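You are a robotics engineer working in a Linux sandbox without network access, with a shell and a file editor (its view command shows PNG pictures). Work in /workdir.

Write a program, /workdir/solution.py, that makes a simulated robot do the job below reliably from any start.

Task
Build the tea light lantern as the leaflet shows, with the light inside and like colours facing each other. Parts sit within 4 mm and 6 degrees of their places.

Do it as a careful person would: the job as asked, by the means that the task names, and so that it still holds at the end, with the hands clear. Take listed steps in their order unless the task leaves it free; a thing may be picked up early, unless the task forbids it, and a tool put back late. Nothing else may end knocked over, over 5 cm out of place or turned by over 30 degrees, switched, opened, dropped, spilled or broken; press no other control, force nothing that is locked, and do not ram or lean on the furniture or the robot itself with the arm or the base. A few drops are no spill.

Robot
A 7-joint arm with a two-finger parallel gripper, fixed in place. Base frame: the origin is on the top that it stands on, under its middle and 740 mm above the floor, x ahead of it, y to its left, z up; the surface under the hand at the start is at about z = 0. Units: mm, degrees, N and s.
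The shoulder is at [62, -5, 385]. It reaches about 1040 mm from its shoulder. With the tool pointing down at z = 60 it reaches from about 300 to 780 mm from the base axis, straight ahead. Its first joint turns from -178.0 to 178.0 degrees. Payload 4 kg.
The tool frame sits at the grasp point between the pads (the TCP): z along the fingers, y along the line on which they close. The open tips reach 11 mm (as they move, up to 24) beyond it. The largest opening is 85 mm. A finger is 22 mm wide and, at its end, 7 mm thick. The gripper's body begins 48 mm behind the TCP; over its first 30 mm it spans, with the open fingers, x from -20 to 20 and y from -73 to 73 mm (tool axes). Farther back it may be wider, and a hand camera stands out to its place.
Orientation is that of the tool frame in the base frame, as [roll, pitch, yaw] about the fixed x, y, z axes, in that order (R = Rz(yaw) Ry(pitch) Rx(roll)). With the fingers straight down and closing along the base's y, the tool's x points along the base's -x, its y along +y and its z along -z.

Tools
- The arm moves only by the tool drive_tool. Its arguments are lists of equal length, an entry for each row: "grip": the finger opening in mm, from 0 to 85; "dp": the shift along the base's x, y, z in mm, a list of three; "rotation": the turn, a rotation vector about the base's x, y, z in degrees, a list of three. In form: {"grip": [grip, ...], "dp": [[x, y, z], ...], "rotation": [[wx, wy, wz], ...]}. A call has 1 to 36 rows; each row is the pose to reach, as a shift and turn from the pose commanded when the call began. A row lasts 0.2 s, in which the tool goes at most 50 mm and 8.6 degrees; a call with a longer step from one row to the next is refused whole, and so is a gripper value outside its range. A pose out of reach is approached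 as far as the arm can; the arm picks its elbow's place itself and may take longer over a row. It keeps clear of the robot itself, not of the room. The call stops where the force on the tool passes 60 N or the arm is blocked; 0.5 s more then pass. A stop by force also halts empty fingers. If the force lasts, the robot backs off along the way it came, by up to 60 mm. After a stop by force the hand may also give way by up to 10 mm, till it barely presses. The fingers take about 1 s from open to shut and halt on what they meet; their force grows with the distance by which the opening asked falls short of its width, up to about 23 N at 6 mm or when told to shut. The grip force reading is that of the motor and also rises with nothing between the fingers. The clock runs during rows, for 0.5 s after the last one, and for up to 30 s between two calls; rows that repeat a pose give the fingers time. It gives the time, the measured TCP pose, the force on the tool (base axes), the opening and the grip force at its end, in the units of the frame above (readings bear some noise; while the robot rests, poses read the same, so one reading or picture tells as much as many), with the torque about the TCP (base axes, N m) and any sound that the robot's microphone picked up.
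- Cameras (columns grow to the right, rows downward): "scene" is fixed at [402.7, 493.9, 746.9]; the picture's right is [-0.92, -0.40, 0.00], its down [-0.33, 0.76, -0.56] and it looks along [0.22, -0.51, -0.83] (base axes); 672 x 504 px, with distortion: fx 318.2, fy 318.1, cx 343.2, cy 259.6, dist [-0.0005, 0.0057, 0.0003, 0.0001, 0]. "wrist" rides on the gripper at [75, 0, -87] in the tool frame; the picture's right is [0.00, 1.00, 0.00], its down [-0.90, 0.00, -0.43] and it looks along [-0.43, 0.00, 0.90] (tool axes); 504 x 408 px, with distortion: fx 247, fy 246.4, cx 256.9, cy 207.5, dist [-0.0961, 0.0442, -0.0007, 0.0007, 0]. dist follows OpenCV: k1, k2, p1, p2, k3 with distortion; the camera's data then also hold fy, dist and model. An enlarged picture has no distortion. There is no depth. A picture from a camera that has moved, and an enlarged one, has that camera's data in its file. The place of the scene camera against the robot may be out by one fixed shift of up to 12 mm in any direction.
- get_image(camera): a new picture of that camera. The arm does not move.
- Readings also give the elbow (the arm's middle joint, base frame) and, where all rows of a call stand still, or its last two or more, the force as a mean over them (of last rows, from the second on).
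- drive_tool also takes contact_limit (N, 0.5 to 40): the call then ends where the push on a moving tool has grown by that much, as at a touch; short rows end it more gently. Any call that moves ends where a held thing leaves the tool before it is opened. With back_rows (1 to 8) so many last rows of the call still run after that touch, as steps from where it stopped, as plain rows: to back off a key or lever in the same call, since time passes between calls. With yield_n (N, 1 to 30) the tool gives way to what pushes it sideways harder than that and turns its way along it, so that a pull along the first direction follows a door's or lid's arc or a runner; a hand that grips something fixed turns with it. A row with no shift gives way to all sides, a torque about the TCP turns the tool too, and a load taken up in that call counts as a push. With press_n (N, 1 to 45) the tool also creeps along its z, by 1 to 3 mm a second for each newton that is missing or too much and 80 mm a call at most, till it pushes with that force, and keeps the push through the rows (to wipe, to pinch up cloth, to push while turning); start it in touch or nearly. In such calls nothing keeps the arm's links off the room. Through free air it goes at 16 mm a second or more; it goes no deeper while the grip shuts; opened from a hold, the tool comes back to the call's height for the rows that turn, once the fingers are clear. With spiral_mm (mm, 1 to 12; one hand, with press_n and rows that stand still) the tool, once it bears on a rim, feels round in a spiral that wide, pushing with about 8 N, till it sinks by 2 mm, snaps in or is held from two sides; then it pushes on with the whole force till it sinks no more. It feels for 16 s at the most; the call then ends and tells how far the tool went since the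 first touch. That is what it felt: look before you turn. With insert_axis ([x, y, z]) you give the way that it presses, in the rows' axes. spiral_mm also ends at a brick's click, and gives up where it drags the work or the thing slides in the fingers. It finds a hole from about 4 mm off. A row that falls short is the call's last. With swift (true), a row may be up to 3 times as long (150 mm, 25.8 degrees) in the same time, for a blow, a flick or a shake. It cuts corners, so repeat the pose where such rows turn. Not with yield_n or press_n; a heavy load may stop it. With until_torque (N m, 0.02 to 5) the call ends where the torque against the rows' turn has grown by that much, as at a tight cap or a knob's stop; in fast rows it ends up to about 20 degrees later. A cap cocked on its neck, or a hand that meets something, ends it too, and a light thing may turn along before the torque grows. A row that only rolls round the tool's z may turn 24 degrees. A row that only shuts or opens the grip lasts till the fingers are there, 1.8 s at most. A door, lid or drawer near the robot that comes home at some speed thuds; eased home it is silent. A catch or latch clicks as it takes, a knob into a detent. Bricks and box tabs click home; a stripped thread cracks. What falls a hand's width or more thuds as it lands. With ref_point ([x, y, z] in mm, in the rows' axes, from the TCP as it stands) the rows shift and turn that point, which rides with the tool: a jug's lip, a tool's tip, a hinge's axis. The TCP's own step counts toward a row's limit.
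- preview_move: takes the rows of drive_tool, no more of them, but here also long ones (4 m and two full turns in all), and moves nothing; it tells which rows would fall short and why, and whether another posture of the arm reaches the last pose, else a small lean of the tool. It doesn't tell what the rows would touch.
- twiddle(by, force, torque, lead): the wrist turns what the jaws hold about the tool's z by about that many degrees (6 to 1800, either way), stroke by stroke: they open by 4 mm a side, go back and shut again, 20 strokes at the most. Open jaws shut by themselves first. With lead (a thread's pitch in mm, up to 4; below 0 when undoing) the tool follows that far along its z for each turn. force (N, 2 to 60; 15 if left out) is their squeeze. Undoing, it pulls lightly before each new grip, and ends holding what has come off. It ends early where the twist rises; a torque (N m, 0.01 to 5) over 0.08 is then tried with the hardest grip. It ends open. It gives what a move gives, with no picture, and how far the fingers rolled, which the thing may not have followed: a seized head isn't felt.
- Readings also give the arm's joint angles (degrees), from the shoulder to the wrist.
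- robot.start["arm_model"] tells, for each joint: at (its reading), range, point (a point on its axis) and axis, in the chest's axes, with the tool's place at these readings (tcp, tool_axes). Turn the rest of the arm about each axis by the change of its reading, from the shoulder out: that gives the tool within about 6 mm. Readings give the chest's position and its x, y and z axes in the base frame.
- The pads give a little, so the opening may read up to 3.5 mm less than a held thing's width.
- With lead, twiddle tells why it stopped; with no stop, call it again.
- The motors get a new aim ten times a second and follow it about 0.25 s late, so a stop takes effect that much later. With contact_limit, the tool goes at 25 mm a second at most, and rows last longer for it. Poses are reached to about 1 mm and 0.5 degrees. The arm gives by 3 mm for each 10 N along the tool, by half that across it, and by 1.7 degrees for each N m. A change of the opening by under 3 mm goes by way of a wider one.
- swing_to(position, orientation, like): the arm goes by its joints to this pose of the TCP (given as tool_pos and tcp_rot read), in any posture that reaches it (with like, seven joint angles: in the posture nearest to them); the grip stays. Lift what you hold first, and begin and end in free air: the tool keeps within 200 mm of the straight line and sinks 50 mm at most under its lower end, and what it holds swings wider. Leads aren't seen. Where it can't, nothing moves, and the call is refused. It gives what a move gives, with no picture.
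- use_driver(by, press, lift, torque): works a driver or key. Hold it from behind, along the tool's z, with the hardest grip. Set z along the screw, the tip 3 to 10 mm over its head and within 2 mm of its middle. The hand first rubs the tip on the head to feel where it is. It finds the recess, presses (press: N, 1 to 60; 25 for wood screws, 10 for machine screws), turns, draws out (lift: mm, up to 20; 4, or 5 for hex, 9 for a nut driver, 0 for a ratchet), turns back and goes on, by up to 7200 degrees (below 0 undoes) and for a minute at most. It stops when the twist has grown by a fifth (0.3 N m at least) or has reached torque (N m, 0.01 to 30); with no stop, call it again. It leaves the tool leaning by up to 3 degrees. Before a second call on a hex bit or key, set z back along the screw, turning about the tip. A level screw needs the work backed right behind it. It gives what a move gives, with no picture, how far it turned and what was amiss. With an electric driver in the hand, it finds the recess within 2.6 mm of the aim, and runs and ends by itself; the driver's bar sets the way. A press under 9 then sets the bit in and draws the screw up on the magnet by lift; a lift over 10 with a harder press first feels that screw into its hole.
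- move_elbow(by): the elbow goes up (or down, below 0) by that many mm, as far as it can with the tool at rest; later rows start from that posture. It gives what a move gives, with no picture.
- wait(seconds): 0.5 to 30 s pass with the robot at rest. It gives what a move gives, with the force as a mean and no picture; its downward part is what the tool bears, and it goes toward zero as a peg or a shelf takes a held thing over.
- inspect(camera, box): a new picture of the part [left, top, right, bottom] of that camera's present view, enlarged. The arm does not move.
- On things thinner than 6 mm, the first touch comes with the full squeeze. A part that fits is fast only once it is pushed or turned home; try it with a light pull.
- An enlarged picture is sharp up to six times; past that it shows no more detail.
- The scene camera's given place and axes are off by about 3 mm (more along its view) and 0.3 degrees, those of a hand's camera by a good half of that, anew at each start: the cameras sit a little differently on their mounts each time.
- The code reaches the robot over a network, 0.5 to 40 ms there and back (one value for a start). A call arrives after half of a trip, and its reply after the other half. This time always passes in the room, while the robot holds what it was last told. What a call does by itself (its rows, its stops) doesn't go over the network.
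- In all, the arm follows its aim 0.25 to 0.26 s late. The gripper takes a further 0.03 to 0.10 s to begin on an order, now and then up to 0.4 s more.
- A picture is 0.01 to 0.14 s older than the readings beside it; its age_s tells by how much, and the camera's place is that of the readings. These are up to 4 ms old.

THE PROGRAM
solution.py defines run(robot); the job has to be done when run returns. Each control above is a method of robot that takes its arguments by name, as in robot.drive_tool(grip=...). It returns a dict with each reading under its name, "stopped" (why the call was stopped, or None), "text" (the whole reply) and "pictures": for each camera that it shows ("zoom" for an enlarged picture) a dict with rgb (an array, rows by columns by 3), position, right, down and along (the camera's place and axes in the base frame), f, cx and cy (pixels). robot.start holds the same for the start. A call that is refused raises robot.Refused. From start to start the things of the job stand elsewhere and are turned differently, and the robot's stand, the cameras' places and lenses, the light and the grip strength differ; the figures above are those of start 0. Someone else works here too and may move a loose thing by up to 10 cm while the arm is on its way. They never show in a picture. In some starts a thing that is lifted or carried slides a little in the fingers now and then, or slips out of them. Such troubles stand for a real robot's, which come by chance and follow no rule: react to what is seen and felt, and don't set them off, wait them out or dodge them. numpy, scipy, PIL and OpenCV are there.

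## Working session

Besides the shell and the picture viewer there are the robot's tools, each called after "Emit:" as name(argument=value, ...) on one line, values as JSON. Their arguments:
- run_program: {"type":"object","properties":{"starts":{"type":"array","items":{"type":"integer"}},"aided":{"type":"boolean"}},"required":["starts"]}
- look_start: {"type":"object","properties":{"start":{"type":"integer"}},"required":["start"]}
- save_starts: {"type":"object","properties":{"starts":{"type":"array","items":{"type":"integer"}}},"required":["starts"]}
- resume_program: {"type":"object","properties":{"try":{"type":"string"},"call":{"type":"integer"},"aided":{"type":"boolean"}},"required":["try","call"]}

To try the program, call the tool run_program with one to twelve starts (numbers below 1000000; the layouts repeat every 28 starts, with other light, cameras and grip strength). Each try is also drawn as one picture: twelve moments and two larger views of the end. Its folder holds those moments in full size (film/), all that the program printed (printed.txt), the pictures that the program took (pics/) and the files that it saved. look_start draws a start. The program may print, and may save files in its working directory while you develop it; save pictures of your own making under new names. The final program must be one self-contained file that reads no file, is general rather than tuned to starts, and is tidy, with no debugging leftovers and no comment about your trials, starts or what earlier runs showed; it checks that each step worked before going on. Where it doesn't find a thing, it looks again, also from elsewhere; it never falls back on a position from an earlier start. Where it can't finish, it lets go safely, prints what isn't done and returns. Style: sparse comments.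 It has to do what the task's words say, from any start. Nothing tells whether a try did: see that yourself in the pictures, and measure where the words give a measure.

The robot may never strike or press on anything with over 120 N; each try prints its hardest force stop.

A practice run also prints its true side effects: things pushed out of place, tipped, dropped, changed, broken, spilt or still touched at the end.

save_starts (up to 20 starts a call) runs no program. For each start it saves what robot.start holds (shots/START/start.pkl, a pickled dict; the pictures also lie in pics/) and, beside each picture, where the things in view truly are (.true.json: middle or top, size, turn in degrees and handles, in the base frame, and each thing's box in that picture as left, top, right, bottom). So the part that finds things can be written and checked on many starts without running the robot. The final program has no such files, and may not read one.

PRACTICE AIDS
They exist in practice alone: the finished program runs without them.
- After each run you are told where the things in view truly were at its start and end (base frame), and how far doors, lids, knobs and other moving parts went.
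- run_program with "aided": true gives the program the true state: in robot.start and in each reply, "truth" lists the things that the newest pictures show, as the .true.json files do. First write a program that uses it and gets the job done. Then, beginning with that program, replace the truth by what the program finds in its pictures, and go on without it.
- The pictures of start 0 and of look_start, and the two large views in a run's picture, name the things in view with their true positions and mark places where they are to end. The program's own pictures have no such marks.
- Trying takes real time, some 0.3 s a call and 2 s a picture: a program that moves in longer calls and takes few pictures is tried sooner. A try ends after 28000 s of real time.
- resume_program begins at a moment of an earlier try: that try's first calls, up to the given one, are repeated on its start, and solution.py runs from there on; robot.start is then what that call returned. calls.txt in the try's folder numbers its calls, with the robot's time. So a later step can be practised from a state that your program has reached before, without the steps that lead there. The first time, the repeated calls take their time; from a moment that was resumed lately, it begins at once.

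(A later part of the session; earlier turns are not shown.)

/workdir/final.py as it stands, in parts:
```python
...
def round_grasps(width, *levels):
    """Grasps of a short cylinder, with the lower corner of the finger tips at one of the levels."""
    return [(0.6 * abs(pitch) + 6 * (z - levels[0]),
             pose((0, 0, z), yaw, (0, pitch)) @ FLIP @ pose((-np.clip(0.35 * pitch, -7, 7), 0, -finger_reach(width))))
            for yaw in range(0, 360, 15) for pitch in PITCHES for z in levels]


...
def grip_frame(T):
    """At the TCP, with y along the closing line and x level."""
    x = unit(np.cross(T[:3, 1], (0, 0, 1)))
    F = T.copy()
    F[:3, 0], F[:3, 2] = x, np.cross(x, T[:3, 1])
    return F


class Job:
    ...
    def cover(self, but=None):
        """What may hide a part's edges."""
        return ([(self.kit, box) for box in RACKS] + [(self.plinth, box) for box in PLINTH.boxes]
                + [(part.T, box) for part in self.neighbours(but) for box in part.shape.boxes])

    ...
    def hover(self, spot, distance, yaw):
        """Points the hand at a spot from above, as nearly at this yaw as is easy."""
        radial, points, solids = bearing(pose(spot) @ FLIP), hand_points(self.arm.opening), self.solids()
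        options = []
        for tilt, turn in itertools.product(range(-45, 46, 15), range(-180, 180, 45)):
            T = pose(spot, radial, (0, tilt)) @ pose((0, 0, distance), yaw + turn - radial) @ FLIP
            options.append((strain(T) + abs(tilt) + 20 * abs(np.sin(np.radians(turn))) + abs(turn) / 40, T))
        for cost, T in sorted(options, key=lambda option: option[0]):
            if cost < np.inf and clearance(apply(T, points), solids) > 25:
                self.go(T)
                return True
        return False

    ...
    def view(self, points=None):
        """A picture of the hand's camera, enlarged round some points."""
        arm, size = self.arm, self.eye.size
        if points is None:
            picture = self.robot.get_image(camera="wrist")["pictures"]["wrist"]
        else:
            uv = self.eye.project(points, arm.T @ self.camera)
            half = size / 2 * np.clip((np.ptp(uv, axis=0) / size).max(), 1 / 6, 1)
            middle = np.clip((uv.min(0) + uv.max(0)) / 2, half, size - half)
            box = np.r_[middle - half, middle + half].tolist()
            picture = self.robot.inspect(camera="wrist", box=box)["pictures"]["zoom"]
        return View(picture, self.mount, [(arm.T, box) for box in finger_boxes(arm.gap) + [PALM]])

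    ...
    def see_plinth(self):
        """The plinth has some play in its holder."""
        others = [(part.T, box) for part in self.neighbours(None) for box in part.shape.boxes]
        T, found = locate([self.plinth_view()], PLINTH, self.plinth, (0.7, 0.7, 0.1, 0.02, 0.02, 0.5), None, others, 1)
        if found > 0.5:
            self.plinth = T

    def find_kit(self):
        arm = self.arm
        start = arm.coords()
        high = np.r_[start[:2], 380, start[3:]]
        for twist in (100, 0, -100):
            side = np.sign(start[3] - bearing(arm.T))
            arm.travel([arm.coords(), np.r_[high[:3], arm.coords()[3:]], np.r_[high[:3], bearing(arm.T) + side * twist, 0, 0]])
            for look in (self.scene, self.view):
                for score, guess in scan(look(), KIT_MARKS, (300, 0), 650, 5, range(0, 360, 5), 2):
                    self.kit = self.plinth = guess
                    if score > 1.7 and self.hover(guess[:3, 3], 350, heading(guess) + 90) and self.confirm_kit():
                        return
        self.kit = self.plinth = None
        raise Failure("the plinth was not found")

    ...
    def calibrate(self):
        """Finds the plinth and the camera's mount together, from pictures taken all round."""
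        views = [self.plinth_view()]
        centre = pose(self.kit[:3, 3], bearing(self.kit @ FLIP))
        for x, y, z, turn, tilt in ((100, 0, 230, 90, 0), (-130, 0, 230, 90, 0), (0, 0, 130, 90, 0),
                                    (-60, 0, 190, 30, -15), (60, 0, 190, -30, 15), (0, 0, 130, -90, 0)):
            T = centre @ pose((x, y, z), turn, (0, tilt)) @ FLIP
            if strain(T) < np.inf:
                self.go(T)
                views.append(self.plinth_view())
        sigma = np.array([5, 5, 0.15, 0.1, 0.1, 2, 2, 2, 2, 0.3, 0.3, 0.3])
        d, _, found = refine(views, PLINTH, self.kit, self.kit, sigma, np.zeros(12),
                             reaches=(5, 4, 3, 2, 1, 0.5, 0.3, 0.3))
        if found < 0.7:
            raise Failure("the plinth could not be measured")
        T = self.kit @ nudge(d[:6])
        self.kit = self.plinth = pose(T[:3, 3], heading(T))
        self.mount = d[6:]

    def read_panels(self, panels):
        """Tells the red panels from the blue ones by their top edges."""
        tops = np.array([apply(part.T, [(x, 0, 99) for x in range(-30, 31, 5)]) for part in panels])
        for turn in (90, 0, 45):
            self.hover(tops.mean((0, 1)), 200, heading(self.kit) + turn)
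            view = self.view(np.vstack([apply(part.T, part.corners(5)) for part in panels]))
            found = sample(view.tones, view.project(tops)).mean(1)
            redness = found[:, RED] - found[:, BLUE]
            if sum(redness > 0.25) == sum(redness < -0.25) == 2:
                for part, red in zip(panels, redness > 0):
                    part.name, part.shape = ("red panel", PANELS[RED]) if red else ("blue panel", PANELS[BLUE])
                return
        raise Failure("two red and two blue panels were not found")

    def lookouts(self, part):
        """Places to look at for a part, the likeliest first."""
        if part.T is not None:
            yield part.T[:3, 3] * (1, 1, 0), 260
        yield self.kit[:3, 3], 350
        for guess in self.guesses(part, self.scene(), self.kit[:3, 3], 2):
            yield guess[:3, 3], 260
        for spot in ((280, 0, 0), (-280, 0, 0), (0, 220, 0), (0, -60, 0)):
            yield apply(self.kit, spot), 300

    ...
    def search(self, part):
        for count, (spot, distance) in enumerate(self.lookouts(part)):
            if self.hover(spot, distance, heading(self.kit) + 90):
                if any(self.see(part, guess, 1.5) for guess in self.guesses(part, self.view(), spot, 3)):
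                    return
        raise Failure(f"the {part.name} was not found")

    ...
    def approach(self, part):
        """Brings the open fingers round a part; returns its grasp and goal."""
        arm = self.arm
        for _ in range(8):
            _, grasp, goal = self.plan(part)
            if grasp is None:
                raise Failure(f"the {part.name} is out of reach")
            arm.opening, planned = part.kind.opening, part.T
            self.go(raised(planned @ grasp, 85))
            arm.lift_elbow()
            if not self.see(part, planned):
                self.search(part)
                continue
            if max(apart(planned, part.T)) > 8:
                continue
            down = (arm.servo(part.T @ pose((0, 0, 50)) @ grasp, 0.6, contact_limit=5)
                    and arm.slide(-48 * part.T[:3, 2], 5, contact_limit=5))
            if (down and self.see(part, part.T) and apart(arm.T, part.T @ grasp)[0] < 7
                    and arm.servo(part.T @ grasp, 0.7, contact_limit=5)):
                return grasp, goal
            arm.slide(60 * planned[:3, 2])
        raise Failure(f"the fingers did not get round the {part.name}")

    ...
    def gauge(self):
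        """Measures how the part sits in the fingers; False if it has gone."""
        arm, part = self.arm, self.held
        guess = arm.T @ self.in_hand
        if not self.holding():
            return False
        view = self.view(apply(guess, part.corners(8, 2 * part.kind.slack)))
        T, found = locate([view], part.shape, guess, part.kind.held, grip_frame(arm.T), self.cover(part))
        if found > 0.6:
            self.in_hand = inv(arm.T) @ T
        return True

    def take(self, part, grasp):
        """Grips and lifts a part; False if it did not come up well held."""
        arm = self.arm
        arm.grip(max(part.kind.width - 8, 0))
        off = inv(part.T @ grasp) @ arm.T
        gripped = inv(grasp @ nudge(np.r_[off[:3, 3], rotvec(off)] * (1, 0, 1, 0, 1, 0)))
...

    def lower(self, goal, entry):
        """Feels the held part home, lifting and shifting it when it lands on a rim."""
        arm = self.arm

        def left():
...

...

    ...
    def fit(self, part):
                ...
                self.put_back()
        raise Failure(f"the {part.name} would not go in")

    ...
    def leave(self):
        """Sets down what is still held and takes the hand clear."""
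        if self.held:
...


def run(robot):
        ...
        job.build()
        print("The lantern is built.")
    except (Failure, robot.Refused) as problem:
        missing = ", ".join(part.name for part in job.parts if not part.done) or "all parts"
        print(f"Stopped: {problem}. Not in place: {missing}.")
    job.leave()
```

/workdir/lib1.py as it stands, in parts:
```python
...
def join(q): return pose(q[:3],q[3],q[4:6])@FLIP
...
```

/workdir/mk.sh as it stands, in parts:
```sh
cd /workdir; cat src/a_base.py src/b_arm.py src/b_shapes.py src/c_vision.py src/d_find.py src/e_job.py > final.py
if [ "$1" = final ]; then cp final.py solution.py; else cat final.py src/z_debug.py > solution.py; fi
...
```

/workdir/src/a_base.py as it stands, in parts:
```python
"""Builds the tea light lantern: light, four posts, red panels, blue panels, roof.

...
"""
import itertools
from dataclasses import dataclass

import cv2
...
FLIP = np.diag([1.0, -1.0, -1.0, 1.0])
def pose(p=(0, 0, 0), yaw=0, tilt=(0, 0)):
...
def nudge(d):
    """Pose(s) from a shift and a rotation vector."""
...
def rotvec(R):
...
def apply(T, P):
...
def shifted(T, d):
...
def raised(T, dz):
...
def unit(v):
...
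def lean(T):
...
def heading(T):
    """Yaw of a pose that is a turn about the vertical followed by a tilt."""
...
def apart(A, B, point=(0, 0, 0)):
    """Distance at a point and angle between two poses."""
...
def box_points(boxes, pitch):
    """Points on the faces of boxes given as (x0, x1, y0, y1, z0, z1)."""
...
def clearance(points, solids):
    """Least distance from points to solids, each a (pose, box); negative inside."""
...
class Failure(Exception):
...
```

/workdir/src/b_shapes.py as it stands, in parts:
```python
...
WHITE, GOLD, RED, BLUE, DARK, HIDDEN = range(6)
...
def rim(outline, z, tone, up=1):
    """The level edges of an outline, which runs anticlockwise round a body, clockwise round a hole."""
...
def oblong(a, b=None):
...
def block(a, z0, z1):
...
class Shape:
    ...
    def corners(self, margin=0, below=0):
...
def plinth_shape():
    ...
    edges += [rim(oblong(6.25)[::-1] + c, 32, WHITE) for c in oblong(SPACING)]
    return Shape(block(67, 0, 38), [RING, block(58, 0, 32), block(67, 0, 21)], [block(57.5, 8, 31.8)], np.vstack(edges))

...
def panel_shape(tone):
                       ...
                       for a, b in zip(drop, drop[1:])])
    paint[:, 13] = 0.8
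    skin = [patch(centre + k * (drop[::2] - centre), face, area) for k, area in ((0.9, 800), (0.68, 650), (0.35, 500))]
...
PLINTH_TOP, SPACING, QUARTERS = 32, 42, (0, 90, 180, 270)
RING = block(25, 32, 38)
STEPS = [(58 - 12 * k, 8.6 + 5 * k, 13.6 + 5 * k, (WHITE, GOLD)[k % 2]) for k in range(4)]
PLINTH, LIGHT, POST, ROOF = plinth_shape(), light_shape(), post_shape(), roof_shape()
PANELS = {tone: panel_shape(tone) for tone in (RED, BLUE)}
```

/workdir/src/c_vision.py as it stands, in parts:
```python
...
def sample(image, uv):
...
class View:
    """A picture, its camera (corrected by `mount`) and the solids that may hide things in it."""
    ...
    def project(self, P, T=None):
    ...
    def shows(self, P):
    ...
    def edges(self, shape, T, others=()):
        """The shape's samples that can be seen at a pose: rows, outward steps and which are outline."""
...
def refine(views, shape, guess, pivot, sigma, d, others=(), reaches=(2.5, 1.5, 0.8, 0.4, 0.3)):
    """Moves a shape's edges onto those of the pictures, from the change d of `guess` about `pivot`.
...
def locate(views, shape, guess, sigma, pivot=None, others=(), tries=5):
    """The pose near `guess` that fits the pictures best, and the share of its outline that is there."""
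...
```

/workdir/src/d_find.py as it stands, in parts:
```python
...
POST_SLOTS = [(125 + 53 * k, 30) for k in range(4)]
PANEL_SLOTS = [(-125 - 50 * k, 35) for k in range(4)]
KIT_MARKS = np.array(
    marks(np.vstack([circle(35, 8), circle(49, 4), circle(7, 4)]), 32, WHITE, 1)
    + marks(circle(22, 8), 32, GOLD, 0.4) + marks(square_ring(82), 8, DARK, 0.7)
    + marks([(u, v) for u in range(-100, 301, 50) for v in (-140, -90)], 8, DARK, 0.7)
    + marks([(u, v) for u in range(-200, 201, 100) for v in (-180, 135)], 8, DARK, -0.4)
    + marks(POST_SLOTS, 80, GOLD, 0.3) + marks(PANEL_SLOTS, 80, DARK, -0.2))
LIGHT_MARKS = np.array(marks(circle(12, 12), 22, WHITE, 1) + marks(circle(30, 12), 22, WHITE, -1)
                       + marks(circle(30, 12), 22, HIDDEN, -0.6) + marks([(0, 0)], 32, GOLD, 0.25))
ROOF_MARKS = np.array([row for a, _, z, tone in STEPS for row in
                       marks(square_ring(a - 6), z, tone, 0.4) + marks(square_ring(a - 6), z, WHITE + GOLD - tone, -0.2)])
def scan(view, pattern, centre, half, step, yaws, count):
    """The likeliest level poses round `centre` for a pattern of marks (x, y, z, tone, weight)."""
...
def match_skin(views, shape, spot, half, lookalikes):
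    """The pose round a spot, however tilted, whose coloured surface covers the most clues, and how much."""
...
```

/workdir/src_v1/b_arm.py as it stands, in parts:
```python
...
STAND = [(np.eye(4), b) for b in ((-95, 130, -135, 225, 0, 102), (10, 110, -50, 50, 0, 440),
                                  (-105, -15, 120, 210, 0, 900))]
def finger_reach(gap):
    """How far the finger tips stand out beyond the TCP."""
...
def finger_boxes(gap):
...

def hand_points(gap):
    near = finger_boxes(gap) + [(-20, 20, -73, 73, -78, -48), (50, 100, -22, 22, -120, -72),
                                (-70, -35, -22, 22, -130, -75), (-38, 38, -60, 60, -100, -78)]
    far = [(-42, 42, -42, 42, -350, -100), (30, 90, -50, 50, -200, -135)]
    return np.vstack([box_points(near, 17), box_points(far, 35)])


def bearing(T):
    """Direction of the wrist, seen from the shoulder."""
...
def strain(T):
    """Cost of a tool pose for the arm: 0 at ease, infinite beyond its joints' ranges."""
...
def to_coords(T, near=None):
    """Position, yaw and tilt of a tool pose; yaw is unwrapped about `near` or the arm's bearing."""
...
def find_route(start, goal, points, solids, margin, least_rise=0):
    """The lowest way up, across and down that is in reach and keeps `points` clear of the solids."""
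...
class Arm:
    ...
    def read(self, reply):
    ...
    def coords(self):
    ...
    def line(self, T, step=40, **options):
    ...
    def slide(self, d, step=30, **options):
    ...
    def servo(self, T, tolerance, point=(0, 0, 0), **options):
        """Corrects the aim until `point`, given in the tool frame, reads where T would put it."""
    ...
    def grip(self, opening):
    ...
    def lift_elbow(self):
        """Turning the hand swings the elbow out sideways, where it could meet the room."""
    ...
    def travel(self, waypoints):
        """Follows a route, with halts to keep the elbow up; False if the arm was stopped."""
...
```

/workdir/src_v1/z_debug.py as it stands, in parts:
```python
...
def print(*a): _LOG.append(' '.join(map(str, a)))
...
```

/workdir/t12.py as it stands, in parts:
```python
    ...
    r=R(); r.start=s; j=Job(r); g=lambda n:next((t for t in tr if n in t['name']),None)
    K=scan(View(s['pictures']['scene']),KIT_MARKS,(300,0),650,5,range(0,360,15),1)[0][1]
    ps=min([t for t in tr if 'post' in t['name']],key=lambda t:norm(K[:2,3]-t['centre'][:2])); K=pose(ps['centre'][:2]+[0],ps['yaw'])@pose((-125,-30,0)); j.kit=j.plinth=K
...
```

```bash
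cd /workdir; python - <<'E'
s=open('src/b_shapes.py').read()
s=s.replace("paint[:, 13] = 0.8","paint[:, 13] = 1.5")
s=s.replace("[RING, block(58, 0, 32), block(67, 0, 21)]","[block(25, 0, 38), block(58, 0, 32), block(67, 0, 21)]")
s=s.replace("RING = block(25, 32, 38)\n","")
open('src/b_shapes.py','w').write(s)

s=open('src/b_arm.py').read()
s=s.replace('''def hand_points(gap):
    near = finger_boxes(gap) + [(-20, 20, -73, 73, -78, -48), (50, 100, -22, 22, -120, -72),
                                (-70, -35, -22, 22, -130, -75), (-38, 38, -60, 60, -100, -78)]
    far = [(-42, 42, -42, 42, -350, -100), (30, 90, -50, 50, -200, -135)]
    return np.vstack([box_points(near, 17), box_points(far, 35)])
''','''@functools.cache
def hand_points(gap, pitch=17):
    near = finger_boxes(gap) + [(-20, 20, -73, 73, -78, -48), (50, 100, -22, 22, -120, -72),
                                (-70, -35, -22, 22, -130, -75), (-38, 38, -60, 60, -100, -78)]
    far = [(-42, 42, -42, 42, -350, -100), (30, 90, -50, 50, -200, -135)]
    return np.vstack([box_points(near, pitch), box_points(far, 2 * pitch)])
''')
open('src/b_arm.py','w').write(s)
s=open('src/a_base.py').read()
s=s.replace("import itertools\nfrom dataclasses import dataclass\n","import functools\nimport itertools\nfrom dataclasses import dataclass, field\n")
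open('src/a_base.py','w').write(s)

s=open('src/d_find.py').read()
s+='''

def best_variant(views, shape, guess, variants, sigma, others):
    """Of several poses that cover the same clues, the one whose edges fit best, and the share found."""
    fits = []
    for T in guess @ variants:
        pivot = T @ pose(shape.skin[:, :3].mean(0))
        d, evidence, found, weight = refine(views, shape, T, pivot, sigma, np.zeros(6), others,
                                            (5, 4, 3, 2, 1.5, 1, 0.5, 0.3))
        T = pivot @ nudge(d) @ inv(pivot) @ T
        sunk = max(0, -2 - clearance(apply(T, box_points(shape.boxes, 8)), others)) * (lean(T) > 10)
        fits.append(((evidence - 0.2) * weight - 3 * sunk, T, found))
    return max(fits, key=lambda fit: fit[0])[1:]
'''
open('src/d_find.py','w').write(s)
E
cat > src/e_job.py <<'E'


# ---------------------------------------------------------------- grasps

PITCHES = range(-45, 46, 5)


@dataclass(eq=False)
class Grasp:
    cost: float
    T: np.ndarray  # the tool in the part's frame
    width: float
    opening: float
    shallow: bool = False  # the finger tips have to go right down to what the part lies on


def top_grasps(width, yaws):
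    return [Grasp(0.6 * abs(pitch), pose((0, 0, 79), yaw, (0, pitch)) @ FLIP, width, width + 21)
            for yaw in yaws for pitch in PITCHES]


def round_grasps(width, *levels):
    """Grasps of a short cylinder, with the lower corner of the finger tips at one of the levels."""
    return [Grasp(0.6 * abs(pitch) + 6 * (z - levels[0]), pose((0, 0, z), yaw, (0, pitch)) @ FLIP
                  @ pose((-np.clip(0.35 * pitch, -7, 7), 0, -finger_reach(width))), width, width + 23)
            for yaw in range(0, 360, 15) for pitch in PITCHES for z in levels]


def side_grasps(width, sides, places, depths, steepest=60):
    """Grasps that come in over a side, given as a frame with z outwards and y on the closing line.

    `places` lie along its x; `depths` of the finger tips' leading corner map to their costs.
    """
    return [Grasp(cost + 0.05 * abs(x), side @ pose((x * np.cos(np.radians(yaw)) ** 2, 0, -depth), yaw, (0, pitch)) @ FLIP
                  @ pose((-11 * np.sign(pitch), 0, -finger_reach(width))), width, min(width + 14, 85), depth < 6)
            for side in sides for x in places for depth, cost in depths.items() for yaw in (0, 180)
            for pitch in range(-steepest, steepest + 1, 15)]


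def long_sides(distance, yaws, turn=0):
    """Frames on the sides of an upright part, halfway up, with x along it or turned from there."""
    return [pose(yaw=yaw) @ pose((distance, 0, 50), 0, (0, 90)) @ pose(yaw=turn) for yaw in yaws]


def variants(yaws, z):
    """Turns about the axis, and end for end about the height z."""
    return np.array([pose((0, 0, z), yaw, (flip, 0)) @ pose((0, 0, -z)) for flip in (0, 180) for yaw in yaws])


@dataclass
class Kind:
    grasps: list
    turns: tuple  # yaws at which it fits its seat
    entry: float  # how far it goes into its seat
    home: float  # how near its seat it may be let go
    slack: float  # how far it may slide in the fingers
    loose: tuple  # uncertainty of its pose when it stands
    held: tuple  # and when it is held
    variants: np.ndarray  # poses that look alike at first sight
    marks: np.ndarray = None
    rescues: list = ()  # grasps for when it has fallen over


LIGHT_KIND = Kind(round_grasps(38, 7, 10), tuple(range(0, 360, 45)), 6, 4, 4, (3, 3, 3, 7, 7, 0.01),
                  (2, 0.4, 3, 1, 5, 0.01), variants([0], 28), LIGHT_MARKS)
ROOF_KIND = Kind(round_grasps(20, 33), QUARTERS, 8, 2.5, 5, (3, 3, 1, 1, 1, 3),
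                 (2, 0.5, 3, 1, 4, 4), variants([0], 20), ROOF_MARKS)
POST_KIND = Kind(top_grasps(18, QUARTERS), (0,), 17, 2.5, 10, (1.5, 1.5, 1, 1, 1, 1.5),
                 (1, 0.4, 12, 0.4, 2, 0.5), variants(range(0, 360, 45), 50),
                 rescues=side_grasps(18, long_sides(9, QUARTERS), (-38, -25, -10, 10, 35), {15.5: 0, 10: 15}))
PANEL_KIND = Kind(top_grasps(5, (0, 180)), (0, 180), 100, 2.5, 10, (2, 1.5, 1, 1.5, 0.5, 1),
                  (1.5, 0.4, 14, 0.4, 2.5, 0.4), variants([0], 52),
                  rescues=side_grasps(74, long_sides(2.5, (90, 270)), (-36, -22, 0, 30), {5.3: 20, 10: 8, 15: 0}, 90)
                  + side_grasps(5, long_sides(37, (0, 180)), (-35, -15, 10, 35), {16: 12, 30: 0})
                  + side_grasps(5, [pose((0, 0, 99)), FLIP], (-22, 0, 22), {16: 12, 30: 0}))


def grip_frame(T):
    """At the TCP, with y along the closing line and x level."""
    x = unit(np.cross(T[:3, 1], (0, 0, 1)))
    F = T.copy()
    F[:3, 0], F[:3, 2] = x, np.cross(x, T[:3, 1])
    return F


def drawn_back(T, distance):
    """A tool pose moved upwards, square to the closing line."""
    return shifted(T, distance * grip_frame(T)[:3, 2])


# ---------------------------------------------------------------- the job

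GROUND = [(-900, 900, -600, 600, -50, 0), (-320, 320, -165, 115, -50, 8)]
RACKS = [(110, 299, 15, 45, 0, 27.7), (-285, -115, -9, 79, 0, 29.7)]
WALL = (-900, 900, -600, -415, 0, 1500)
LEAFLET = pose((0, -192, 0), 0, (31, 0)), (-330, 330, -60, 0, 0, 315)
RING = [(pose(yaw=yaw), (20, 25, -6, 6, 32, 38)) for yaw in range(0, 360, 30)]
FREE_SPOTS = [(u, -90, 8) for u in (-240, -150, 150, 240)] + [(u, 190, 0) for u in (-160, 0, 160)]
PALM = (-20, 10, -45, 45, -90, -52)
HOPS = 1.6 * np.array([(0, 0), (0, 0), (0, 1), (0, -1), (1, 0), (-1, 0), (1, 1), (-1, -1), (1, -1), (-1, 1)])


@dataclass(eq=False)
class Part:
    name: str
    kind: Kind
    shape: Shape
    T: np.ndarray = None
    slot: np.ndarray = None  # in its rack
    seat: np.ndarray = None  # on the plinth
    done: bool = False
    handled: bool = False
    failed: list = field(default_factory=list)  # grasps that came to nothing


@dataclass
class Plan:
    cost: float
    grasp: Grasp = None
    goal: np.ndarray = None
    entry: float = 0


class Workspace:
    """What stands where, and what the hand can do there."""

    def __init__(self):
        self.kit = self.plinth = None
        self.parts = []

    def neighbours(self, part):
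        return [other for other in self.parts if other is not part and other.T is not None]

    def ground(self):
        return [(self.kit, box) for box in GROUND]

    def leaflet(self):
        return [(self.kit @ LEAFLET[0], LEAFLET[1])]

    def solids(self, but=None):
        if self.kit is None:
            return STAND
        return (STAND + self.leaflet() + [(self.kit, box) for box in RACKS + [WALL]]
                + [(self.plinth, box) for box in PLINTH.hull]
                + [(part.T, box) for part in self.neighbours(but) for box in part.shape.hull])

    def cover(self, but=None):
        """What may hide a part's edges."""
        return ([(self.kit, box) for box in RACKS] + [(self.plinth, box) for box in PLINTH.boxes]
                + [(part.T, box) for part in self.neighbours(but) for box in part.shape.boxes])

    def lookalikes(self, part):
        same = [other for other in self.neighbours(part) if other.shape.tone == part.shape.tone]
        return (self.leaflet() + [(self.plinth @ T, box) for T, box in RING if part.shape.tone == GOLD]
                + [(other.T, box) for other in same for box in other.shape.hull])

    def seats(self, part, seat):
        return [Plan(0, None, self.plinth @ seat @ pose(yaw=turn), part.kind.entry) for turn in part.kind.turns]

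    def stands(self, part):
        """Where a fallen part can be stood up: in its rack, in its socket any way round, or part way into its grooves."""
        seat, post = self.plinth @ part.seat, part.kind is POST_KIND
        turns = [pose(yaw=turn) for turn in (QUARTERS if post else part.kind.turns)]
        goals = [Plan(40, None, base @ turn, 17 if post else 22) for base in [part.slot] + [seat] * post for turn in turns]
        return goals + [Plan(0.5 * z, None, raised(seat @ turn, z), 100 - z) for z in (30, 45) for turn in turns if not post]

    def beds(self, part):
        """Free places to lay a fallen part, so that it is easy to take up again."""
        solids, places = self.solids(part), []
        for spot, turn in itertools.product(apply(self.kit, FREE_SPOTS), (-60, 0, 60)):
            F = pose(spot, bearing(pose(spot) @ FLIP) + turn)
            T = F @ pose((-40, 0, 20), 0, (0, -45)) @ FLIP
            points = np.vstack([apply(T, hand_points(85)), apply(F, box_points([(-60, 60, -45, 45, 0, 20)], 15))])
            places.append((strain(T) + 4 * max(0, 15 - clearance(points, solids)), F))
        goals = []
        for cost, F in sorted(places, key=lambda place: place[0])[:5]:
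            for roll, tilt in itertools.product(QUARTERS, (0, 40, -40)):
                T = F @ pose(tilt=(0, tilt - 90)) @ pose(-part.shape.middle(), roll)
                lowest = apply(T, part.shape.corners())[:, 2].min()
                goals.append(Plan(cost + abs(tilt), None, raised(T, F[2, 3] - lowest), 0))
        return goals

    def options(self, part, grasps, goals, base=0):
        """Plans within the arm's reach, the easiest first."""
        found = []
        for grasp in grasps:
            G = part.T @ grasp.T
            cost = base + grasp.cost + strain(G) + strain(drawn_back(G, 85))
            if cost < np.inf:
                cost += 25 * max(0, sum(max(apart(grasp.T, other.T)) < 18 for other in part.failed) - 1)
                found += [Plan(cost + to.cost + strain(to.goal @ grasp.T) + strain(raised(to.goal @ grasp.T, to.entry + 40)),
                               grasp, to.goal, to.entry) for to in goals]
        return sorted(found, key=lambda option: option.cost)

    def crowding(self, T, opening, solids):
        """Cost of the hand's nearness to things; its finger tips may just touch what is under them."""
        points = hand_points(opening, 6)
        tips = points[:, 2] > finger_reach(opening) - 12
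        points = apply(T, points) + np.outer(tips, (0, 0, 3))
        room = clearance(points, solids)
        return 0.3 * max(0, 12 - room) ** 2 + 60 * max(0, 2.5 - min(room, clearance(points, self.ground())))

    def plan(self, part):
        """The grasp and goal that leave the arm most at ease and the hand most room."""
        kind, solids, best = part.kind, self.solids(part), Plan(np.inf)
        seats = self.seats(part, part.seat)

        @functools.cache
        def pick(grasp):
            G = part.T @ grasp.T
            palm = hand_points(grasp.opening, 6)
            palm = apply(grasp.T, palm[palm[:, 2] < -46])
            return (60 * max(0, 1 - clearance(palm, [(np.eye(4), box) for box in part.shape.hull]))
                    + max(self.crowding(drawn_back(G, d), gap, solids)
                          for d, gap in ((0, grasp.width), (0, grasp.opening), (30, grasp.opening))))

        for base, grasps, goals in ((0, kind.grasps, lambda: seats),
                                    (100, kind.rescues, lambda: seats + self.stands(part)),
                                    (220, kind.rescues, lambda: self.beds(part))):
            if best.cost <= base or not grasps:
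                break
            for option in self.options(part, grasps, goals(), base):
                if option.cost >= best.cost:
                    break
                option.cost += pick(option.grasp)
                if option.cost < best.cost:
                    option.cost += self.crowding(option.goal @ option.grasp.T, option.grasp.opening, solids)
                    best = min(best, option, key=lambda plan: plan.cost)
        return best

    def assign(self, parts, seats):
        """Shares out the seats so that the arm is most at ease."""
        if len(parts) > 1:
            costs = np.array([[(self.options(part, part.kind.grasps, self.seats(part, seat)) + [Plan(np.inf)])[0].cost
                               for seat in seats] for part in parts])
            order = min(itertools.permutations(range(len(seats))), key=lambda order: np.trace(costs[:, order]))
            seats = [seats[k] for k in order]
        for part, seat in zip(parts, seats):
            part.seat = seat


class Job(Workspace):
    def __init__(self, robot):
        super().__init__()
        self.robot, self.arm = robot, Arm(robot)
        self.eye = View(robot.start["pictures"]["wrist"])
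        self.camera = inv(self.arm.T) @ self.eye.given
        self.mount = np.zeros(6)
        self.held = self.grasp = self.in_hand = None
        self.upset = False  # something fell, and may have hit what was built

    # -------------------------------------------- moving

    def go(self, T):
        """Takes the hand, and what it holds, over everything to a pose; False if it didn't get there."""
        arm, points = self.arm, hand_points(round(max(self.arm.opening, self.arm.gap)))
        solids = self.solids(self.held)
        if self.held:
            box = np.array(self.held.shape.bounds) - (0, 0, 0, 0, 12, 0)
            points = np.vstack([points, apply(self.in_hand, box_points([box], 15))])
            solids = solids + self.ground()
        for margin in (12, 8, 4):
            route = find_route(arm.coords(), to_coords(T), points, solids, margin)
            if route is None:
                continue
            if arm.travel(route):
                return True
            if self.held and not self.holding():
                break
            arm.slide((0, 0, 40))
        return False

    def hover(self, spot, distance, yaw, aside=0):
        """Points the hand at a spot from above, as nearly at this yaw as is easy."""
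        radial, points, solids = bearing(pose(spot) @ FLIP), hand_points(self.arm.opening), self.solids()
        options = []
        for tilt, turn in itertools.product(range(-45, 46, 15), range(-180, 180, 45)):
            T = pose(spot, radial, (0, tilt)) @ pose(yaw=yaw + turn - radial) @ pose((aside, 0, distance)) @ FLIP
            options.append((strain(T) + abs(tilt) + 20 * abs(np.sin(np.radians(turn))) + abs(turn) / 40, T))
        for cost, T in sorted(options, key=lambda option: option[0]):
            if cost < np.inf and clearance(apply(T, points), solids) > 25:
                return self.go(T)
        return False

    # -------------------------------------------- looking

    def view(self, points=None):
        """A picture of the hand's camera, enlarged round some points."""
        arm, size = self.arm, self.eye.size
        if points is None:
            picture = self.robot.get_image(camera="wrist")["pictures"]["wrist"]
        else:
            uv = self.eye.project(points, arm.T @ self.camera)
            half = size / 2 * np.clip((np.ptp(uv, axis=0) / size).max(), 1 / 6, 1)
            middle = np.clip((uv.min(0) + uv.max(0)) / 2, half, size - half)
            box = np.r_[middle - half, middle + half].tolist()
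            picture = self.robot.inspect(camera="wrist", box=box)["pictures"]["zoom"]
        return View(picture, self.mount, [(arm.T, box) for box in finger_boxes(arm.gap) + [PALM]])

    def scene(self):
        return View(self.robot.get_image(camera="scene")["pictures"]["scene"])

    def plinth_view(self):
        return self.view(apply(self.plinth, np.c_[oblong(68), [PLINTH_TOP] * 4]))

    def see(self, part, guess, widen=1):
        """Measures a resting part near a guess; False if it isn't there."""
        view = self.view(apply(guess, part.shape.corners(10 * widen)))
        T, found = locate([view], part.shape, guess, widen * np.array(part.kind.loose), others=self.cover(part))
        if found < 0.6:
            return False
        part.T = pose(T[:3, 3], heading(T)) if part.kind is LIGHT_KIND and lean(T) < 5 else T
        return True

    def see_plinth(self):
        """The plinth has some play in its holder."""
        others = [(part.T, box) for part in self.neighbours(None) for box in part.shape.boxes]
        T, found = locate([self.plinth_view()], PLINTH, self.plinth, (0.7, 0.7, 0.1, 0.02, 0.02, 0.5), None, others, 1)
        if found > 0.5:
            self.plinth = T

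    def find_kit(self):
        arm = self.arm
        start = arm.coords()
        side = np.sign(start[3] - bearing(arm.T))
        for twist in (100, 0, -100):
            here, high = arm.coords(), np.r_[start[:2], 380]
            arm.travel([here, np.r_[high, here[3:]], np.r_[high, bearing(arm.T) + side * twist, 0, 0]])
            for look in (self.scene, self.view):
                for score, guess in scan(look(), KIT_MARKS, (300, 0), 650, 5, range(0, 360, 5), 2):
                    self.kit = self.plinth = guess
                    if score > 1.7 and self.hover(guess[:3, 3], 350, heading(guess) + 90) and self.confirm_kit():
                        return
        self.kit = self.plinth = None
        raise Failure("the plinth was not found")

    def confirm_kit(self):
        self.plinth = scan(self.view(), KIT_MARKS, self.kit[:3, 3], 45, 3, range(0, 360, 3), 1)[0][1]
        self.plinth, found = locate([self.plinth_view()], PLINTH, self.plinth, (4, 4, 2, 0.1, 0.1, 2.5))
        self.kit = self.plinth = pose(self.plinth[:3, 3] * (1, 1, 0), heading(self.plinth))
        return found > 0.6

    def calibrate(self):
        """Finds the plinth and the camera's mount together, from pictures taken all round."""
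        views = [self.plinth_view()]
        centre = pose(self.kit[:3, 3], bearing(self.kit @ FLIP))
        for x, y, z, turn, tilt in ((100, 0, 230, 90, 0), (-130, 0, 230, 90, 0), (0, 0, 130, 90, 0),
                                    (-60, 0, 190, 30, -15), (60, 0, 190, -30, 15), (0, 0, 130, -90, 0)):
            T = centre @ pose((x, y, z), turn, (0, tilt)) @ FLIP
            if strain(T) < np.inf and self.go(T):
                views.append(self.plinth_view())
        sigma = np.array([5, 5, 0.15, 0.1, 0.1, 2, 2, 2, 2, 0.3, 0.3, 0.3])
        d, _, found, _ = refine(views, PLINTH, self.kit, self.kit, sigma, np.zeros(12),
                                reaches=(5, 4, 3, 2, 1, 0.5, 0.3, 0.3))
        if found < 0.7:
            raise Failure("the plinth could not be measured")
        T = self.kit @ nudge(d[:6])
        self.kit = self.plinth = pose(T[:3, 3], heading(T))
        self.mount = d[6:]

    def read_panels(self, panels):
        """Tells the red panels from the blue ones by their top edges."""
        tops = np.array([apply(part.T, [(x, 0, 99) for x in range(-30, 31, 5)]) for part in panels])
        for turn in (90, 0, 45):
            self.hover(tops.mean((0, 1)), 200, heading(self.kit) + turn)
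            view = self.view(np.vstack([apply(part.T, part.shape.corners(5)) for part in panels]))
            found = sample(view.tones, view.project(tops)).mean(1)
            redness = found[:, RED] - found[:, BLUE]
            if sum(redness > 0.25) == sum(redness < -0.25) == 2:
                for part, red in zip(panels, redness > 0):
                    part.name, part.shape = ("red panel", PANELS[RED]) if red else ("blue panel", PANELS[BLUE])
                return
        raise Failure("two red and two blue panels were not found")

    def survey(self, part, spot, half):
        """Looks at a spot from three sides; returns the pictures and the part's rough pose, if it shows."""
        radial = bearing(pose(spot) @ FLIP)
        side = np.sign(self.arm.coords()[3] - bearing(self.arm.T)) or 1
        views = [self.view(spot + box_points([block(half, -30, 40)], 500)) for turn in (100, 0, -100)
                 if self.hover(spot, 120 + half, radial + side * turn, 45)]
        if len(views) < 2:
            return views, None
        T, gain = match_skin(views, part.shape, spot, half, self.lookalikes(part))
        return views, T if gain > 0.012 else None

    def identify(self, part, spot, half):
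        """Measures a part that may lie or lean any way round, within `half` of a spot."""
        views, T = self.survey(part, spot, half)
        if T is not None and (half > 80 or norm(apply(T, part.shape.middle()) - spot) > 30):
            views, T = self.survey(part, apply(T, part.shape.middle()), 72)
        if T is None:
            return False
        sigma = np.array([6, 6, 6, 10, 10, 0.01 if part.kind is LIGHT_KIND else 10])
        T, found = best_variant(views, part.shape, T, part.kind.variants, sigma, self.cover(part) + self.ground())
        if found > 0.6:
            part.T = T
        return found > 0.6

    def spot_upright(self, part, spot, distance):
        """Finds the light or the roof where it stands on the board or the table."""
        return (self.hover(spot, distance, heading(self.kit) + 90)
                and any(self.see(part, guess, 1.5) for guess in self.guesses(part, self.view(), spot, 3)))

    def guesses(self, part, view, spot, count):
        view.screens += self.solids(part)
        yaws, z = ([0], 4) if part.kind is LIGHT_KIND else (range(0, 90, 4), 8)
        return [raised(T, z) for _, T in scan(view, part.kind.marks, spot, 500, 3, yaws, count)]

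    def lookouts(self, part):
        """Places to look at for a part, the likeliest first."""
        if part.T is not None:
            last = part.T[:3, 3] * (1, 1, 0)
            yield last + 0.35 * part.handled * (self.kit[:3, 3] - last), 260
        yield self.kit[:3, 3], 350
        if part.kind.marks is not None:
            for guess in self.guesses(part, self.scene(), self.kit[:3, 3], 2):
                yield guess[:3, 3], 260
        for spot in ((250, 0, 0), (-250, 0, 0), (0, 220, 0), (0, -90, 0)):
            yield apply(self.kit, spot), 300

    def search(self, part):
        """Looks for a part, first as it is likeliest to rest and then every other way."""
        def upright(spot, distance):
            return part.kind.marks is not None and self.spot_upright(part, spot, distance)

        def fallen(spot, _):
            return self.identify(part, spot, 120 if part.kind is LIGHT_KIND else 200)

        for ways in [(fallen, upright)] if part.handled else [(upright,), (fallen,)]:
            if any(way(*place) for place in self.lookouts(part) for way in ways):
                return
        raise Failure(f"the {part.name} was not found")

    # -------------------------------------------- handling

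    def approach(self, part):
        """Brings the open fingers round a part; returns the plan for it."""
        arm = self.arm
        for _ in range(10):
            plan, planned = self.plan(part), part.T
            if plan.grasp is None:
                raise Failure(f"the {part.name} is out of reach")
            grasp = plan.grasp
            arm.opening = grasp.opening
            if self.go(drawn_back(planned @ grasp.T, 85)):
                arm.lift_elbow()
                if not self.see(part, planned):
                    self.search(part)
                elif max(apart(planned, part.T)) < 8 and self.descend(part, grasp):
                    return plan
            part.failed.append(grasp)
        raise Failure(f"the fingers did not get round the {part.name}")

    def descend(self, part, grasp):
        arm, up = self.arm, grip_frame(part.T @ grasp.T)[:3, 2]
        if (arm.servo(drawn_back(part.T @ grasp.T, 50), 0.6, contact_limit=5)
                and arm.slide(-47 * up, 5, contact_limit=5) and self.see(part, part.T)
                and apart(arm.T, part.T @ grasp.T)[0] < 7 and arm.servo(part.T @ grasp.T, 0.7, contact_limit=5)):
            if grasp.shallow:  # feel the ground; the tips move forwards as the fingers shut
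                advance = (finger_reach(grasp.width) - finger_reach(grasp.opening)) * -(arm.T[:3, 2] @ up)
                arm.slide(-(advance + 3) * up, 1, contact_limit=3)
                arm.slide((advance - 0.3) * up)
            return True
        arm.slide(60 * up)
        return False

    def holding(self):
        return self.arm.opening + 2.5 < self.arm.gap < self.grasp.width + 3

    def gauge(self):
        """Measures how the part sits in the fingers; False if it has gone."""
        arm, part = self.arm, self.held
        guess = arm.T @ self.in_hand
        if not self.holding():
            return False
        view = self.view(apply(guess, part.shape.corners(8, 2 * part.kind.slack)))
        for sigma in (part.kind.held, np.add(part.kind.held, (3, 0, 0, 1, 10, 1))):
            T, found = locate([view], part.shape, guess, sigma, grip_frame(arm.T), self.cover(part))
            if found > 0.6:
                self.in_hand = inv(arm.T) @ T
                break
        return True

    def take(self, part, grasp):
        """Grips and lifts a part; False if it did not come up well held."""
        arm = self.arm
        arm.grip(max(grasp.width - 8, 0))
        off = inv(part.T @ grasp.T) @ arm.T
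        gripped = inv(grasp.T @ nudge(np.r_[off[:3, 3], rotvec(off)] * (1, 0, 1, 0, 1, 0)))
        self.held, self.grasp, self.in_hand, part.handled = part, grasp, gripped, True
        if grasp.shallow:
            arm.slide((0, 0, 3), 0.7)
        free = self.holding() and arm.slide((0, 0, 45), 5, contact_limit=15)
        return self.gauge() and free and apart(self.in_hand, gripped, part.shape.middle())[0] < part.kind.slack

    def lower(self, goal, entry):
        """Feels the held part home, lifting and shifting it when it lands on a rim."""
        arm = self.arm

        def left():
            return (arm.T @ self.in_hand)[2, 3] - goal[2, 3]

        for hop in HOPS if entry else HOPS[:1]:
            above = raised(goal @ pose(np.r_[hop, 0]), entry + 4)
            if arm.servo(above @ inv(self.in_hand), 0.35, self.in_hand[:3, 3], contact_limit=5):
                if arm.slide((0, 0, -min(left() + 2, 12)), 1.5, contact_limit=4) and entry > 8:
                    arm.slide((0, 0, -left() - 2), 5, contact_limit=7)
            for force in (7, 10, 14, None):
                if not self.gauge():
                    return False
                if left() < (self.held.kind.home if entry else 12):
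                    return True
                if force is None or left() > entry - 2 and force > 7:
                    break
                arm.slide((0, 0, -left() - 2), 2 if left() < 20 else 4, contact_limit=force)
            arm.slide((0, 0, entry + 5 - left()), 8)
            if not self.gauge():
                return False
        return False

    def carry(self, goal, entry):
        """Takes the held part to a place and sets it in there."""
        here = self.arm.T @ self.in_hand
        over = norm((here - goal)[:2, 3]) < 12 and apart(here, goal)[1] < 15
        return ((over or self.go(raised(goal, entry + 28) @ inv(self.in_hand)))
                and self.gauge() and self.lower(goal, entry))

    def release(self):
        arm, part = self.arm, self.held
        if self.holding():
            part.T = arm.T @ self.in_hand
        self.held = None
        arm.grip(min(self.grasp.width + 16, 85))
        arm.line(drawn_back(arm.aim, 80), 30)

    def put_back(self):
        """Returns the held part to where it was taken from; False if it has fallen."""
        part = self.held
        if self.holding() and not self.carry(part.T, 17 if part.slot is not None else 0) and self.holding():
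            self.arm.slide((0, 0, -250), 4, contact_limit=4)
        kept = self.holding()
        self.release()
        return kept

    def seated(self, part, measure):
        """Whether a part sits in its place; `measure` finds it near a guess."""
        self.see_plinth()
        goal = min((plan.goal for plan in self.seats(part, part.seat)), key=lambda T: apart(T, part.T)[1])
        if not measure(part, goal):
            self.search(part)
        goal = min((plan.goal for plan in self.seats(part, part.seat)), key=lambda T: apart(T, part.T)[1])
        off = apply(part.T, part.shape.middle()) - apply(goal, part.shape.middle())
        turn = lean(part.T) if part.kind is LIGHT_KIND else apart(part.T, goal)[1]
        part.done = norm(off[:2]) < 3 and off[2] < 5.5 and turn < 3.5
        if part.done:
            part.T = goal
        return part.done

    def fit(self, part):
        def look_round(part, _):
            return self.identify(part, apply(part.T, part.shape.middle()), 72)

        for _ in range(10):
            plan = self.approach(part)
            if self.take(part, plan.grasp) and self.carry(plan.goal, plan.entry):
                self.release()
                if self.seated(part, self.see if plan.grasp in part.kind.grasps else look_round):
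                    return
                part.failed = []
            elif self.put_back():
                part.failed.append(plan.grasp)
            else:
                self.upset = True
                part.failed.append(plan.grasp)
                self.search(part)
        raise Failure(f"the {part.name} would not go in")

    def review(self):
        """Looks over what is built, and puts right what has been shifted."""
        self.upset = False
        for part in self.parts:
            if part.done and self.hover(self.kit[:3, 3], 300, heading(self.kit) + 90, -40):
                if not self.seated(part, self.see):
                    self.fit(part)

    def build(self):
        self.find_kit()
        posts = [Part("post", POST_KIND, POST, self.kit @ pose((*slot, 28))) for slot in POST_SLOTS]
        panels = [Part("panel", PANEL_KIND, PANELS[RED], self.kit @ pose((*slot, 8), 90)) for slot in PANEL_SLOTS]
        light, roof = Part("tea light", LIGHT_KIND, LIGHT), Part("roof", ROOF_KIND, ROOF)
        self.parts = [light, *posts, *panels, roof]
        rough = self.kit
        self.calibrate()
        for part in posts + panels:
            part.T = part.slot = self.kit @ inv(rough) @ part.T
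        self.read_panels(panels)
        self.search(roof)
        self.search(light)

        def seats(x, y, *turns):
            return [pose(yaw=turn) @ pose((x, y, PLINTH_TOP)) for turn in turns]

        stages = [([light], seats(0, 0, 0)),
                  (posts, seats(-SPACING, -SPACING, *QUARTERS)),
                  ([part for part in panels if part.shape.tone == RED], seats(0, -SPACING, 0, 180)),
                  ([part for part in panels if part.shape.tone == BLUE], seats(0, -SPACING, 90, 270)),
                  ([roof], [pose((0, 0, PLINTH_TOP + 100 - ROOF_KIND.entry))])]
        for parts, places in stages:
            self.assign(parts, places)
            while parts:
                if self.upset or roof in parts:
                    self.review()
                part = min(parts, key=lambda part: self.plan(part).cost) if len(parts) > 1 else parts[0]
                self.fit(part)
                parts = [other for other in parts if other is not part]

    def leave(self):
        """Sets down what is still held and takes the hand clear."""
        if self.held:
            self.put_back()
        self.arm.slide((0, 0, max(0, 280 - self.arm.T[2, 3])))


def run(robot):
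    job = Job(robot)
    try:
        job.build()
        print("The lantern is built.")
    except (Failure, robot.Refused) as problem:
        missing = ", ".join(part.name for part in job.parts if not part.done) or "all parts"
        print(f"Stopped: {problem}. Not in place: {missing}.")
    job.leave()
E
sed -i 's/side @ pose((x \* np.cos(np.radians(yaw)) \*\* 2, 0, -depth), yaw/side @ pose((x, 0, -depth), yaw/' src/e_job.py
sh mk.sh; cat t12.py
```

```text
1454 solution.py
import final as f, numpy as np, pickle, glob, json, time
from final import *
np.set_printoptions(precision=1,suppress=True,linewidth=220)
class R: pass
for d in sorted(glob.glob('/workdir/shots/*'),key=lambda d:int(d.split('/')[-1])):
    s=pickle.load(open(d+'/start.pkl','rb')); tr=json.load(open(glob.glob(d+'/pics/*scene.true.json')[0])); tr=tr['things'] if isinstance(tr,dict) else tr
    r=R(); r.start=s; j=Job(r); g=lambda n:next((t for t in tr if n in t['name']),None)
    K=scan(View(s['pictures']['scene']),KIT_MARKS,(300,0),650,5,range(0,360,15),1)[0][1]
    ps=min([t for t in tr if 'post' in t['name']],key=lambda t:norm(K[:2,3]-t['centre'][:2])); K=pose(ps['centre'][:2]+[0],ps['yaw'])@pose((-125,-30,0)); j.kit=j.plinth=K
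    posts = [Part("post", POST_KIND, POST, K @ pose((*slot, 28))) for slot in POST_SLOTS]
    panels = [Part("panel", PANEL_KIND, PANELS[RED], K @ pose((*slot, 8), 90)) for slot in PANEL_SLOTS]
    light, roof = Part("tea light", LIGHT_KIND, LIGHT,pose(np.array(g('tea light')['centre'])-[0,0,19])), Part("roof", ROOF_KIND, ROOF,pose(np.array(g('roof')['centre'])-[0,0,25],g('roof')['yaw']))
    j.parts=[light,*posts,*panels,roof]
    def seats(x, y, *turns): return [pose(yaw=turn) @ pose((x, y, PLINTH_TOP)) for turn in turns]
    o=[]; t0=time.time()
    for parts,places in [([light], seats(0, 0, 0)),(posts, seats(-SPACING, -SPACING, 0, 90, 180, 270)),(panels[::2], seats(0, -SPACING, 0, 180)),(panels[1::2], seats(0, -SPACING, 90, 270)),([roof], [pose((0, 0,124))])]:
        j.assign(parts,places)
        while parts:
            parts=sorted(parts,key=lambda p:-j.plan(p)[0]); p=parts.pop(); c,gr,goal=j.plan(p)
            if gr is None: o.append('NONE'); continue
            j.arm.opening=p.kind.opening; pts=np.vstack([hand_points(p.kind.opening),apply(inv(gr),box_points([np.array(p.shape.bounds)-(0,0,0,0,12,0)],15))])
            rt=find_route(to_coords(raised(p.T@gr,45)),to_coords(raised(goal@gr,p.kind.entry+28)),pts,j.solids(p),12)
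            o.append('%3.0f/%2.0f/%s'%(c,lean(gr@FLIP),'NO' if rt is None else '%3.0f%s'%(rt[1][2]-gr[2,3],'*' if len(rt)>4 else ' '))); p.T=goal
    print(d[-2:],K[:2,3].round(),'%4.0f'%heading(K),*o,'%.0fs'%(time.time()-t0))
```

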